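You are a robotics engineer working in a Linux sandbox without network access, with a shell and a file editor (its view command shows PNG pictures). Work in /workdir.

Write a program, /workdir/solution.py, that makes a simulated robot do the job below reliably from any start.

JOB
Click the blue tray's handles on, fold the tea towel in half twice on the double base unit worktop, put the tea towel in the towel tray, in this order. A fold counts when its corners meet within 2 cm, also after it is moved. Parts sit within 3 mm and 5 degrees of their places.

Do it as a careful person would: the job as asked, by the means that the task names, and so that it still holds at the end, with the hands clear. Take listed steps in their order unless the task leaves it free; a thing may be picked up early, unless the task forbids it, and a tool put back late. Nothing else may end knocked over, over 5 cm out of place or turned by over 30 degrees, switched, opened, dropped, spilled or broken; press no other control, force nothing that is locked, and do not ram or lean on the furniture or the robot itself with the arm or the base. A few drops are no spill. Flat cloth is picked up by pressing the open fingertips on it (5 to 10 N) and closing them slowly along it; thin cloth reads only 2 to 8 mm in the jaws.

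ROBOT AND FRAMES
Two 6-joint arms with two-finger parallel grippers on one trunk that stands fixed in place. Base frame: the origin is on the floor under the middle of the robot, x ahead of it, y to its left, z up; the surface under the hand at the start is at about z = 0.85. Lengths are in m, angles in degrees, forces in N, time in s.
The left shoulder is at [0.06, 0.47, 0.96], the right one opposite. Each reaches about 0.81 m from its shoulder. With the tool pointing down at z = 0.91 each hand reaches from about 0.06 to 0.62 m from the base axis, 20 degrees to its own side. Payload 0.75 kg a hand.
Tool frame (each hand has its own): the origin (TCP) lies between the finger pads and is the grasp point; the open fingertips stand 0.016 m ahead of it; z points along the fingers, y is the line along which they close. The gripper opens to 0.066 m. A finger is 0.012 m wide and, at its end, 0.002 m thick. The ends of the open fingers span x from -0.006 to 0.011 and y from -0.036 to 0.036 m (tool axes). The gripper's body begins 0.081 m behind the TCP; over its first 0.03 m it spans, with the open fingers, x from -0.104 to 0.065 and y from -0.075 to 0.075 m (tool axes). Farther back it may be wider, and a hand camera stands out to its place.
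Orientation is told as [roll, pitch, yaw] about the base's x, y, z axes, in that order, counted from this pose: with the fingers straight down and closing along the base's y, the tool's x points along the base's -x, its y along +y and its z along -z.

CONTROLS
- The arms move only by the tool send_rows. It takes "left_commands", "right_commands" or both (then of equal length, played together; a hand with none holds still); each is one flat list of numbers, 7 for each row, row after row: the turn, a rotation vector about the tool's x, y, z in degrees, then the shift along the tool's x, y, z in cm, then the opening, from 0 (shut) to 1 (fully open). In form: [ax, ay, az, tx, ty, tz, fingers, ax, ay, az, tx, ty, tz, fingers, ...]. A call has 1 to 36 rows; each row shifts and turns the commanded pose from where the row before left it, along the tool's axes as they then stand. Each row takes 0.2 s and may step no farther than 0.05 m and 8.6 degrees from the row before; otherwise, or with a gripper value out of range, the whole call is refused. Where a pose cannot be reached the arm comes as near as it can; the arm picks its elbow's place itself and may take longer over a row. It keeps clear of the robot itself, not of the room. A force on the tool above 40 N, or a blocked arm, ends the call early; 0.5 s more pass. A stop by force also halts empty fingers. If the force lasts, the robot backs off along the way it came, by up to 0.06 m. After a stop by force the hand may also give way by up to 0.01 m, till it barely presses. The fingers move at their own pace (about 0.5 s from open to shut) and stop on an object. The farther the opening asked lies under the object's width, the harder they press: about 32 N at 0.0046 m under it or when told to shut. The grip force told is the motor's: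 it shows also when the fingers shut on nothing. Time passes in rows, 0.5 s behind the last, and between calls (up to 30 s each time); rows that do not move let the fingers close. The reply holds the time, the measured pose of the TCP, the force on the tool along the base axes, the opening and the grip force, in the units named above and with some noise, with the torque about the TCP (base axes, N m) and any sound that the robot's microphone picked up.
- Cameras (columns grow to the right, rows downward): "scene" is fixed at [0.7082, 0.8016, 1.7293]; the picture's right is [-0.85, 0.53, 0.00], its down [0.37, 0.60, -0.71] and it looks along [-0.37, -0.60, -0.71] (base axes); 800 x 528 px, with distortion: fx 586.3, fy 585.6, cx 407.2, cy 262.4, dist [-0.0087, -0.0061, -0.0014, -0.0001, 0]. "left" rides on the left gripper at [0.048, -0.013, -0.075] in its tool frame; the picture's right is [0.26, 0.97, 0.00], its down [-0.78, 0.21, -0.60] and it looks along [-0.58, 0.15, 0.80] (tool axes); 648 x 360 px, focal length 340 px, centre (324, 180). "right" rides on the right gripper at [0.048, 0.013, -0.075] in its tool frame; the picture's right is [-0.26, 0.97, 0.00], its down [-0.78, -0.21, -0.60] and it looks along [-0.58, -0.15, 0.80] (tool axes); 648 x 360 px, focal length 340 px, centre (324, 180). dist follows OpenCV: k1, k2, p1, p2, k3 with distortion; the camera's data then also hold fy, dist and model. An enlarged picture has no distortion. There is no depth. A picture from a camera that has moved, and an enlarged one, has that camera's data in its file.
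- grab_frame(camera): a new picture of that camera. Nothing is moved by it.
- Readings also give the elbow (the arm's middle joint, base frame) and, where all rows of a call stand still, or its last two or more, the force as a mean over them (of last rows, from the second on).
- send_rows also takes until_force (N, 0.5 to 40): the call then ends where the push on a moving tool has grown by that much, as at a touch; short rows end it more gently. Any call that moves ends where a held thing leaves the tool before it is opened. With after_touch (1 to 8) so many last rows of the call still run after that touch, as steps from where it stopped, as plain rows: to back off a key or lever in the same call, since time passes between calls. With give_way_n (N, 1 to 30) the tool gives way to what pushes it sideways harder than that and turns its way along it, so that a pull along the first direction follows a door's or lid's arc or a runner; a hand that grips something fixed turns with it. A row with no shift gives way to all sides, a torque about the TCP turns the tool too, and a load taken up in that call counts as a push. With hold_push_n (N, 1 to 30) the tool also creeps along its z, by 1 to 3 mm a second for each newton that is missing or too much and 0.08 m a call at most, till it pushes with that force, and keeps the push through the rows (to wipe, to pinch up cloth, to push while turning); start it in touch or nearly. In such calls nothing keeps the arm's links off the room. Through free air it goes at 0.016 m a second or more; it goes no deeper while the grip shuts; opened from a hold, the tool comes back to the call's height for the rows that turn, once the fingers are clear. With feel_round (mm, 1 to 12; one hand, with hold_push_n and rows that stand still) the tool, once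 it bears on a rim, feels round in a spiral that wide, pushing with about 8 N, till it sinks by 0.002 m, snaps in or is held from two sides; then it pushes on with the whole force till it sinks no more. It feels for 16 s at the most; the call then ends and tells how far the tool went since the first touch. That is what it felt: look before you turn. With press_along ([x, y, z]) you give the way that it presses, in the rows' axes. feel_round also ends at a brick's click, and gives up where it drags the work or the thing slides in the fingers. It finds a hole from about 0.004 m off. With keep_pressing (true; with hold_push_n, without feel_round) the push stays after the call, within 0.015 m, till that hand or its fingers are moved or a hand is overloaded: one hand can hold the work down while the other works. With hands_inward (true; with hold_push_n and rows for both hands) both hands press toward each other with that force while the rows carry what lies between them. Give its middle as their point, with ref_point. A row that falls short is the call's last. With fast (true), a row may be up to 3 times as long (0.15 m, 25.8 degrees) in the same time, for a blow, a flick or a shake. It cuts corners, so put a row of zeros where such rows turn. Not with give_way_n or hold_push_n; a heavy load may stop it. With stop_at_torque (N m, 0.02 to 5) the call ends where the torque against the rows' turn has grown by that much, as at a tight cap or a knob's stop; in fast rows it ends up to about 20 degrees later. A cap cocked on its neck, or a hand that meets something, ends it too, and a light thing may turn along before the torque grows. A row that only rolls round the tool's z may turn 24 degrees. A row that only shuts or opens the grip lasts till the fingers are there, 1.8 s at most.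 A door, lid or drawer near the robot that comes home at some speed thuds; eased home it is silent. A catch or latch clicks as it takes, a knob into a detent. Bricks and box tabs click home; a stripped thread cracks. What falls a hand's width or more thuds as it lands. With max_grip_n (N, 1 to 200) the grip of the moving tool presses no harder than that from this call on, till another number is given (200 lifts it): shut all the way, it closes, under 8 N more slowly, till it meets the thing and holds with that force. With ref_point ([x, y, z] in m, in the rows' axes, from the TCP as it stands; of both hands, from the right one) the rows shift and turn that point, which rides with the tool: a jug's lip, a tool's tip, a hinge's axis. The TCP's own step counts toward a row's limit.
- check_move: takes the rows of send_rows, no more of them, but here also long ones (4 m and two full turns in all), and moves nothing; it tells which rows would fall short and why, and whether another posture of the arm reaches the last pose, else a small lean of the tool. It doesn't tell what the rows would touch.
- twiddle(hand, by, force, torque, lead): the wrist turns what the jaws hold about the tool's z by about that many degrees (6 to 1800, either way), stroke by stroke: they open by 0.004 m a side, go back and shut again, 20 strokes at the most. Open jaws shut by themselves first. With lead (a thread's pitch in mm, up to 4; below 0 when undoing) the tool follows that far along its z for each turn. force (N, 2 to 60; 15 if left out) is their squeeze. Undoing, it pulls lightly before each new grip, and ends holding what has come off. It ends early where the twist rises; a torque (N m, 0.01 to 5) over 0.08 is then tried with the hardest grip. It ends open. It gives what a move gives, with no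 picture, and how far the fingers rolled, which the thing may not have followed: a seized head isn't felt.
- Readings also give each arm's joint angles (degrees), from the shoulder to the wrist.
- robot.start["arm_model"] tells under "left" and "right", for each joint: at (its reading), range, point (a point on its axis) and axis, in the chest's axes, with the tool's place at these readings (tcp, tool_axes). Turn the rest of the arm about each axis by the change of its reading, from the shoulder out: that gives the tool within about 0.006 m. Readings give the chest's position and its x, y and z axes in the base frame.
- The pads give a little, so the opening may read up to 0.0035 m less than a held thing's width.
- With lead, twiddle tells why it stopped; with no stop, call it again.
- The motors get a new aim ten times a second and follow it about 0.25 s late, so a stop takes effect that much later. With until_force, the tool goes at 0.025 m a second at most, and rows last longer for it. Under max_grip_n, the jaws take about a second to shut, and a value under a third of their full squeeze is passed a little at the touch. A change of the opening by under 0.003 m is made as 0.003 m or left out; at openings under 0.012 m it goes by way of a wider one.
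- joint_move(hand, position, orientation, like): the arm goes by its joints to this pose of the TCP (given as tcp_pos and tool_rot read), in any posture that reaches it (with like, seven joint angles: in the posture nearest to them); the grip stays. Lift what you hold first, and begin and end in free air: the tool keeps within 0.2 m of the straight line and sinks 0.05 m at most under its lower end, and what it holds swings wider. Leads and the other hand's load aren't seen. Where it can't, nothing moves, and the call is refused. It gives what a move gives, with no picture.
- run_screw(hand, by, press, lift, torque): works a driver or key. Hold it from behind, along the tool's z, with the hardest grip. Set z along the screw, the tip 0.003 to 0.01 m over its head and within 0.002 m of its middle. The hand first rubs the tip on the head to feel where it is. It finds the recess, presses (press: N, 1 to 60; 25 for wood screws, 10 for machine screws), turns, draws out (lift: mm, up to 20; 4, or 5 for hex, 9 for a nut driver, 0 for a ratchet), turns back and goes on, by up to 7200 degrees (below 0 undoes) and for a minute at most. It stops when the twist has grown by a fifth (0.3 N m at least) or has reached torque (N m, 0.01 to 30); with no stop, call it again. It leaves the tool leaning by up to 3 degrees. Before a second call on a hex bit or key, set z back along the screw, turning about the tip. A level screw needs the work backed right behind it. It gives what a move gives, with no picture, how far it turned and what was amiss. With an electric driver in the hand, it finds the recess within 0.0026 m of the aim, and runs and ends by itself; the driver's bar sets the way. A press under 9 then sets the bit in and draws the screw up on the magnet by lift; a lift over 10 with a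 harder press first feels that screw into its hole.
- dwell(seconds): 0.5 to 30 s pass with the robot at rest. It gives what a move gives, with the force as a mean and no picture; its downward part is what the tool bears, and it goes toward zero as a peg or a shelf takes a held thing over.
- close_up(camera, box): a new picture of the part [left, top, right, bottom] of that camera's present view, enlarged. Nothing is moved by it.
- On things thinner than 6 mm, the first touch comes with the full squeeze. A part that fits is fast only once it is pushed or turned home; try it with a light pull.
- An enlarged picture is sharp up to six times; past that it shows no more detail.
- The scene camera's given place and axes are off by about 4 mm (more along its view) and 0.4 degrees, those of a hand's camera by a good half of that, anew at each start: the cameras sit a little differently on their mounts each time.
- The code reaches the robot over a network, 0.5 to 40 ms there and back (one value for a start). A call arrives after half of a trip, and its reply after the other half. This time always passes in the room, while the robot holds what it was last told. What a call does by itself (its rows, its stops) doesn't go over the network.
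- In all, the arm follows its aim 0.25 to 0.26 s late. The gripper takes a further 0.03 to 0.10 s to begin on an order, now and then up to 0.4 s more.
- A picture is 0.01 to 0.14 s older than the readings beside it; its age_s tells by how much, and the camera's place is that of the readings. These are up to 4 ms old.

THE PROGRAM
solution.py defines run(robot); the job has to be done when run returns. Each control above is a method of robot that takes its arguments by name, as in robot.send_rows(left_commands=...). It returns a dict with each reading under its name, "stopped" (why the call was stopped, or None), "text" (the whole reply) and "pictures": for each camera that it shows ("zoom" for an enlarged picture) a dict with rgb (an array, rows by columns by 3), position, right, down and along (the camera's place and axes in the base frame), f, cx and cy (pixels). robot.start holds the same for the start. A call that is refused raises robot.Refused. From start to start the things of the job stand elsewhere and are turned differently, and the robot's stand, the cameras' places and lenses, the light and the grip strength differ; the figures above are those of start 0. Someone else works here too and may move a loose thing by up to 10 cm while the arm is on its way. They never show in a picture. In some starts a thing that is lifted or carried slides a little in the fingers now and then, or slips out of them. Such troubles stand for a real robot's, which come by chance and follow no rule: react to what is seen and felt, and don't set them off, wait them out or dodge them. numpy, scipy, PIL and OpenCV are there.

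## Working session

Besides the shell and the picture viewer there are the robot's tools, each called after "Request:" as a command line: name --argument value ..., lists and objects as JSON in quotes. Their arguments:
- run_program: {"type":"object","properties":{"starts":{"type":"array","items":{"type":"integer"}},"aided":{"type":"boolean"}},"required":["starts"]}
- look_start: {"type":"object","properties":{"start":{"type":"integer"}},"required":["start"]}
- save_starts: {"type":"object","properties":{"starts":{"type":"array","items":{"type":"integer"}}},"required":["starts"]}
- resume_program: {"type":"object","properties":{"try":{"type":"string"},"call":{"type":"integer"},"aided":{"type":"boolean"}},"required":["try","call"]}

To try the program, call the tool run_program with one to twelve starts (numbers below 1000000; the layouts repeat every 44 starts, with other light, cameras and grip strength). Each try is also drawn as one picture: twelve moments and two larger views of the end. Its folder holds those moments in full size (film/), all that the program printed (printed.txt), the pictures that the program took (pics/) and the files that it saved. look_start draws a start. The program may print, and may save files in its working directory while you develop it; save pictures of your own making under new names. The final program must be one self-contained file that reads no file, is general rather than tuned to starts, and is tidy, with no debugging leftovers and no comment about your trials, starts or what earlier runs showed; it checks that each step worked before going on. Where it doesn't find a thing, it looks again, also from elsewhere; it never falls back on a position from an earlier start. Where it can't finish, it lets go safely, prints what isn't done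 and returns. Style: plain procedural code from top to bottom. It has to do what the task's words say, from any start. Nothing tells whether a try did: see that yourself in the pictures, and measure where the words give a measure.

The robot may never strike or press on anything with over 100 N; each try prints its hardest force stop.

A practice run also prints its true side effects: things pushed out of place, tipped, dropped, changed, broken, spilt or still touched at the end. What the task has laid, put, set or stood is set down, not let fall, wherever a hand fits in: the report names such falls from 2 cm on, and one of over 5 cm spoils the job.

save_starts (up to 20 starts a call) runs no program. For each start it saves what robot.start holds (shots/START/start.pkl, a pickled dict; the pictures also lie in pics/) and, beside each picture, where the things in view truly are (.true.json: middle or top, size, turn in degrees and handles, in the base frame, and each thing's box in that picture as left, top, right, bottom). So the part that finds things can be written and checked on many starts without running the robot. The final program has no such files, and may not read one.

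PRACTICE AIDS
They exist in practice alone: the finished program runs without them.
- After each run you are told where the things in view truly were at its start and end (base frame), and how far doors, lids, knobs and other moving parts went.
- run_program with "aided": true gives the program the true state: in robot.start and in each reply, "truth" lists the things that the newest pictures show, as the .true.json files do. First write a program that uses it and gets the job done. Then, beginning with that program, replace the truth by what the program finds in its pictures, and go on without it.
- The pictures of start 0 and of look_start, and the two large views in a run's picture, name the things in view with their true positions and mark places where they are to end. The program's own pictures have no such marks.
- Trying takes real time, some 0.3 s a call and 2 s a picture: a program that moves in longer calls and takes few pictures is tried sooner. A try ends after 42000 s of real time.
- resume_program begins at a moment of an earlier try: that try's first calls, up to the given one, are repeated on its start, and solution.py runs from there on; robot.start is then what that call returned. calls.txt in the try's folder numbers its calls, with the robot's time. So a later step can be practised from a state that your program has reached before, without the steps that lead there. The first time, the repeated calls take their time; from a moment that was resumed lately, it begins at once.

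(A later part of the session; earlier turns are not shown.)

View /workdir/v/m.jpg

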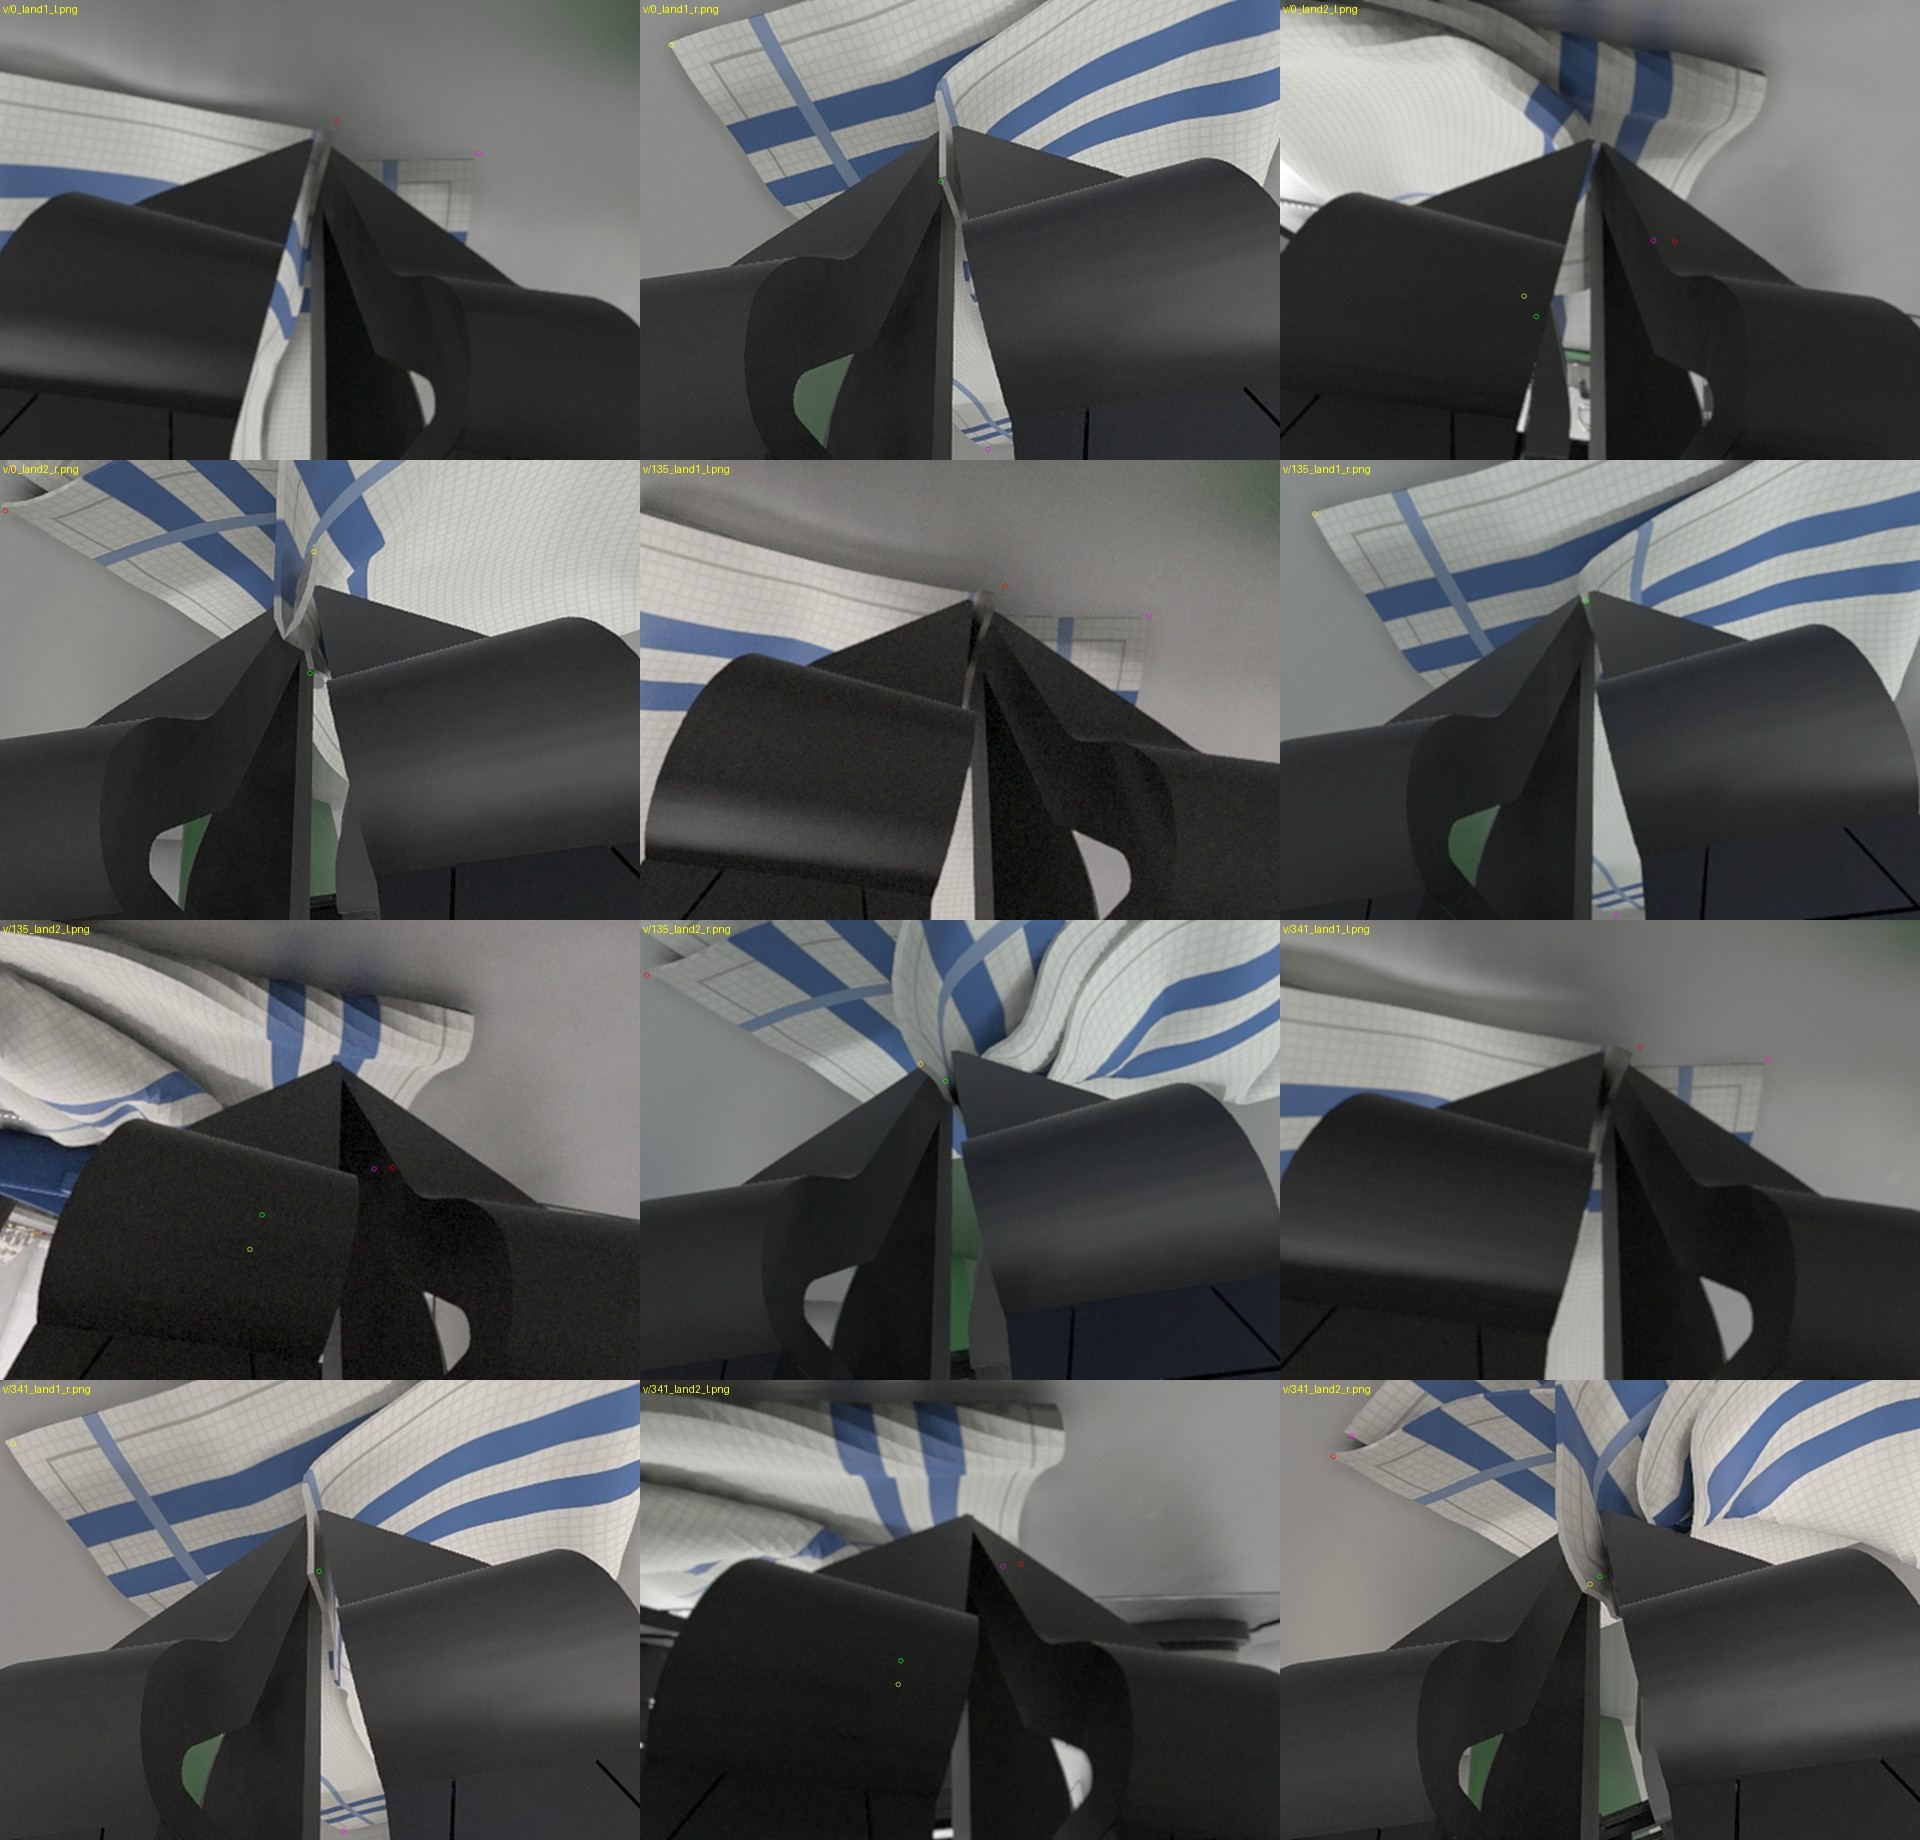

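```bash
cd /workdir; ls; wc -l src/*; cat mk.sh; cat src/a_arm.py
```

```text
cal1.py
cal2.py
cal3.pkl
cal3.py
cal4.py
cal5.py
clr.py
dev.py
dry.py
dry2.py
exp.py
exp016.py
exp2.py
exph.py
fing.py
fr.py
fr2.py
fr3.py
head.py
ik.py
kp.py
lay.py
lg.sh
lib0.py
lib1.py
lib2.py
mk.sh
mont.py
ov1.py
pics
pj.py
rect.py
runs
see2.py
shots
solution.py
src
start0
stiff.py
summ.py
t_cal.py
t_edge.py
t_tab.py
tab.py
tmpl.py
tmpl2.py
tmpl3.py
v
vis.py
  238 src/a_arm.py
  198 src/b_see.py
  257 src/c_fold.py
   55 src/y_run.py
   37 src/z_dev.py
  785 total
#!/bin/bash
cd /workdir; cat src/a_arm.py src/b_see.py src/c_fold.py $(ls src/[d-x]_*.py 2>/dev/null) src/z_dev.py ${1:-src/y_run.py} > solution.py
import cv2
import numpy as np
from scipy.interpolate import CubicSpline
from scipy.ndimage import map_coordinates
from scipy.optimize import least_squares
from scipy.spatial.transform import Rotation as Rot

HANDS = ('left', 'right')
SIDE = {'left': 1, 'right': -1}
TOP = 0.85
X, Y, UP = np.eye(3)
DOWN = np.diag([-1., 1., -1.])
TIP = np.array([0.004, 0., 0.0155])
FINGER_EDGE = 0.0085
JAW = 0.066
SHOULDER = {'left': np.array([0.06, 0.47, 0.96]), 'right': np.array([0.06, -0.47, 0.96])}
REACH = 0.575
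MOVING = [0, 1, 3, 4, 5, 6]
STIFF = np.array([200., 330., 250., 60., 80., 20.])
FRICTION = np.radians([0.18, 0.42, 0.38, 0.18, 0.22, 0.28])
# How far the joints' zeros, the arm's foot and the tool may be from what the readings assume.
DOUBT = np.r_[np.radians([1, 0.8, 0.8, 2.2, 1.5, 2]), 0.012, 0.012, 0.003, 0.001, 0.001, 0.004, 0.005, 0.005, 0.005]

state, aim, wanted, opening, drag, droop, flaws, mount = {}, {}, {}, {}, {}, {}, {}, {}


# ---------------------------------------------------------------- geometry

def turn(axis, degrees):
    return Rot.from_rotvec(np.asarray(axis, float) * np.radians(degrees)).as_matrix()


def angle(A, B):
    return np.degrees(Rot.from_matrix(A.T @ B).magnitude())


def unit(v):
    v = v * [1, 1, 0]
    return v / np.linalg.norm(v)


def flat(p):
    return np.r_[p[:2], TOP]


def heading(v):
    return np.degrees(np.arctan2(v[1], v[0]))


def way(degrees):
    return turn(UP, degrees)[:, 0]


def wrap(degrees, period=360):
    return (degrees + period / 2) % period - period / 2


def lean(yaw, tilt):
    """Tool axes with level jaws, the fingers tilted from straight down toward the heading yaw."""
    return turn(UP, yaw) @ turn(Y, -tilt) @ DOWN


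def twist(start, end):
    return np.r_[end[0] - start[0], Rot.from_matrix(end[1] @ start[1].T).as_rotvec()]


def twisted(start, by):
    return start[0] + by[:3], Rot.from_rotvec(by[3:]).as_matrix() @ start[1]


def within(frame, inner):
    return frame[0] + frame[1] @ inner[0], frame[1] @ inner[1]


def relative(frame, outer):
    return frame[1].T @ (outer[0] - frame[0]), frame[1].T @ outer[1]


def at_tip(point, R):
    return np.asarray(point, float) - R @ TIP, R


# ---------------------------------------------------------------- arms

def begin(robot):
    state.update(robot.start)
    for hand in HANDS:
        drag[hand], droop[hand], flaws[hand] = np.zeros(6), np.zeros(6), np.zeros(len(DOUBT))
        aim[hand] = wanted[hand] = reading(hand)
        opening[hand] = min(1., width(hand) / JAW + 0.01)
        mount[hand] = relative(reading(hand), eye(state['pictures'][hand]))


def width(hand):
    return state[hand + '_grip_width']


def joints(hand):
    return np.array(state[hand + '_joint angles'], float)


def reading(hand):
    return np.array(state[hand + '_tcp_pos']), Rot.from_euler('xyz', state[hand + '_tool_rot'], degrees=True).as_matrix() @ DOWN


def forward(hand, q):
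    """The tool's pose as it would be read at these joint angles, and the Jacobian."""
    model = state['arm_model'][hand]
    R, t, axes = np.eye(3), np.zeros(3), []
    for a, p, q0, qi in zip(np.array(model['axis']), np.array(model['point']), model['at'], q):
        if a.any():
            a = a / np.linalg.norm(a)
            axes.append((R @ a, R @ p + t))
            Ri = turn(a, qi - q0)
            t, R = t + R @ (p - Ri @ p), R @ Ri
    P = R @ model['tcp'] + t
    J = np.array([np.r_[np.cross(a, P - p), a] for a, p in axes]).T
    return (P + state['chest position'], R @ np.array(model['tool_axes']).T), J


def effects(read, J):
    """How each of the arm's flaws shifts and turns the tool."""
    return np.hstack([J, np.eye(6, 3), np.kron(np.eye(2), read[1])])


def pose(hand):
    """Where the tool truly is."""
    return twisted(reading(hand), effects(*forward(hand, joints(hand))) @ flaws[hand])


def tip(hand):
    p, R = pose(hand)
    return p + R @ TIP


def reaching(hand, point, R):
    """The pose with the fingertips at the point, leaning outward as far as the arm's length asks."""
    shoulder = SHOULDER[hand] + flaws[hand][6:9]
    axis = unit(np.cross(point - shoulder, UP))
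    leaning = Rot.from_rotvec(np.outer(np.radians(np.arange(0, 60, 0.25)), axis)).as_matrix() @ R
    fits = np.linalg.norm(point - (0.216 + flaws[hand][11]) * leaning[:, :, 2] - shoulder, axis=1) < REACH
    return at_tip(point, leaning[fits.argmax() if fits.any() else -1])


def follow(hand, q, goal):
    """The joint angles near q that truly put the tool at the goal, with the pose read there and the Jacobian."""
    q, weight = q.copy(), np.array([1, 1, 1, 0.2, 0.2, 0.2])
    for _ in range(30):
        read, J = forward(hand, q)
        miss, A = twist(twisted(read, effects(read, J) @ flaws[hand]), goal) * weight, J * weight[:, None]
        if np.linalg.norm(miss) < 3e-5:
            break
        step = np.linalg.solve(A.T @ A + 1e-4 * np.eye(6), A.T @ miss)
        q[MOVING] += np.degrees(step * min(1, 0.3 / np.abs(step).max()))
    return q, read, J


def pressed(hand, goal, force):
    """The goal that makes the soft arm press with this force."""
    J = forward(hand, joints(hand))[1]
    return twisted(goal, (J / STIFF) @ J[:3].T @ force)


def send(robot, aims, **options):
    """aims: for each hand one (place, axes, opening) a row. Tells whether all rows ran."""
    count = max(len(path) for path in aims.values())
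    for first in range(0, count, 36):
        rows = {}
        for hand, path in aims.items():
            rows[hand + '_commands'] = numbers = []
            for i in range(first, min(count, first + 36)):
                p, R, g = path[min(i, len(path) - 1)]
                shift, spin = relative(aim[hand], (p, R))
                numbers += [float(v) for v in np.r_[Rot.from_matrix(spin).as_rotvec(degrees=True), shift * 100, g]]
                aim[hand], opening[hand] = (p, R), g
        state.update(robot.send_rows(**rows, **options))
        if state['stopped'] or 'out of reach' in state['text']:
            log('   STOP', extra())  #DEV
            for hand in aims:
                aim[hand], wanted[hand] = reading(hand), pose(hand)
            return False
    return True


def rows_for(start, end, step, swing):
    return int(np.ceil(max(np.linalg.norm(end[0] - start[0]) / step, angle(start[1], end[1]) / swing, 1) - 1e-6))


def between(start, end, count):
    by = twist(start, end)
    return [(*twisted(start, by * s), start[2] + (end[2] - start[2]) * s) for s in np.arange(1, count + 1) / count]


def play(robot, paths, touching=False, **options):
    """Take the hands along their paths, the aim leading by the joints' friction and the arm's droop."""
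    aims = {}
    for hand, path in paths.items():
        q = follow(hand, joints(hand), wanted[hand] if touching else pose(hand))[0]
        aims[hand], last = [], aim[hand]
        for p, R, g in path:
            before = q
            q, read, J = follow(hand, q, (p, R))
            drag[hand] = np.clip(drag[hand] + (q - before)[MOVING] / 0.1, -1, 1)
            ahead = twisted(read, droop[hand] + J @ (FRICTION * drag[hand]))
            aims[hand] += between((*last, g), (*ahead, g), rows_for(last, ahead, 0.049, 8.5))
            last = ahead
        wanted[hand] = path[-1][:2]
    done = send(robot, aims, **options)
    if done and not touching:
        for hand in paths:
            droop[hand] = twist(reading(hand), aim[hand]) - forward(hand, joints(hand))[1] @ (FRICTION * drag[hand])
    return done


def move(robot, *legs, step=0.036, **options):
    """Each leg gives, by hand, (place, axes) or (place, axes, opening); the hands go together."""
    hands = [hand for hand in HANDS if any(hand in leg for leg in legs)]
    paths = {hand: [(*wanted[hand], opening[hand])] for hand in hands}
    for leg in legs:
        ends = {hand: (*leg[hand], paths[hand][-1][2])[:3] if hand in leg else paths[hand][-1] for hand in hands}
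        count = max(rows_for(paths[hand][-1], ends[hand], step, 6.8) for hand in hands)
        for hand in hands:
            paths[hand] += between(paths[hand][-1], ends[hand], count)
    return play(robot, {hand: path[1:] for hand, path in paths.items()}, **options)


def jaws(robot, hands, gap, rows=3, **options):
    return send(robot, {hand: [(*aim[hand], gap / JAW)] * rows for hand in hands}, **options)


def shifted(hands, by):
    return {hand: reaching(hand, wanted[hand][0] + wanted[hand][1] @ TIP + by, wanted[hand][1]) for hand in hands}


def park(robot):
    """Raise both hands and draw them back out of the scene camera's view of the work."""
    high = {hand: reaching(hand, np.r_[tip(hand)[:2], max(tip(hand)[2], TOP + 0.17)], wanted[hand][1]) for hand in HANDS}
    move(robot, high, {'left': at_tip([0.2, 0.27, 1.08], lean(-50, 0)), 'right': at_tip([0.22, -0.5, 1.1], lean(10, 0))})
```

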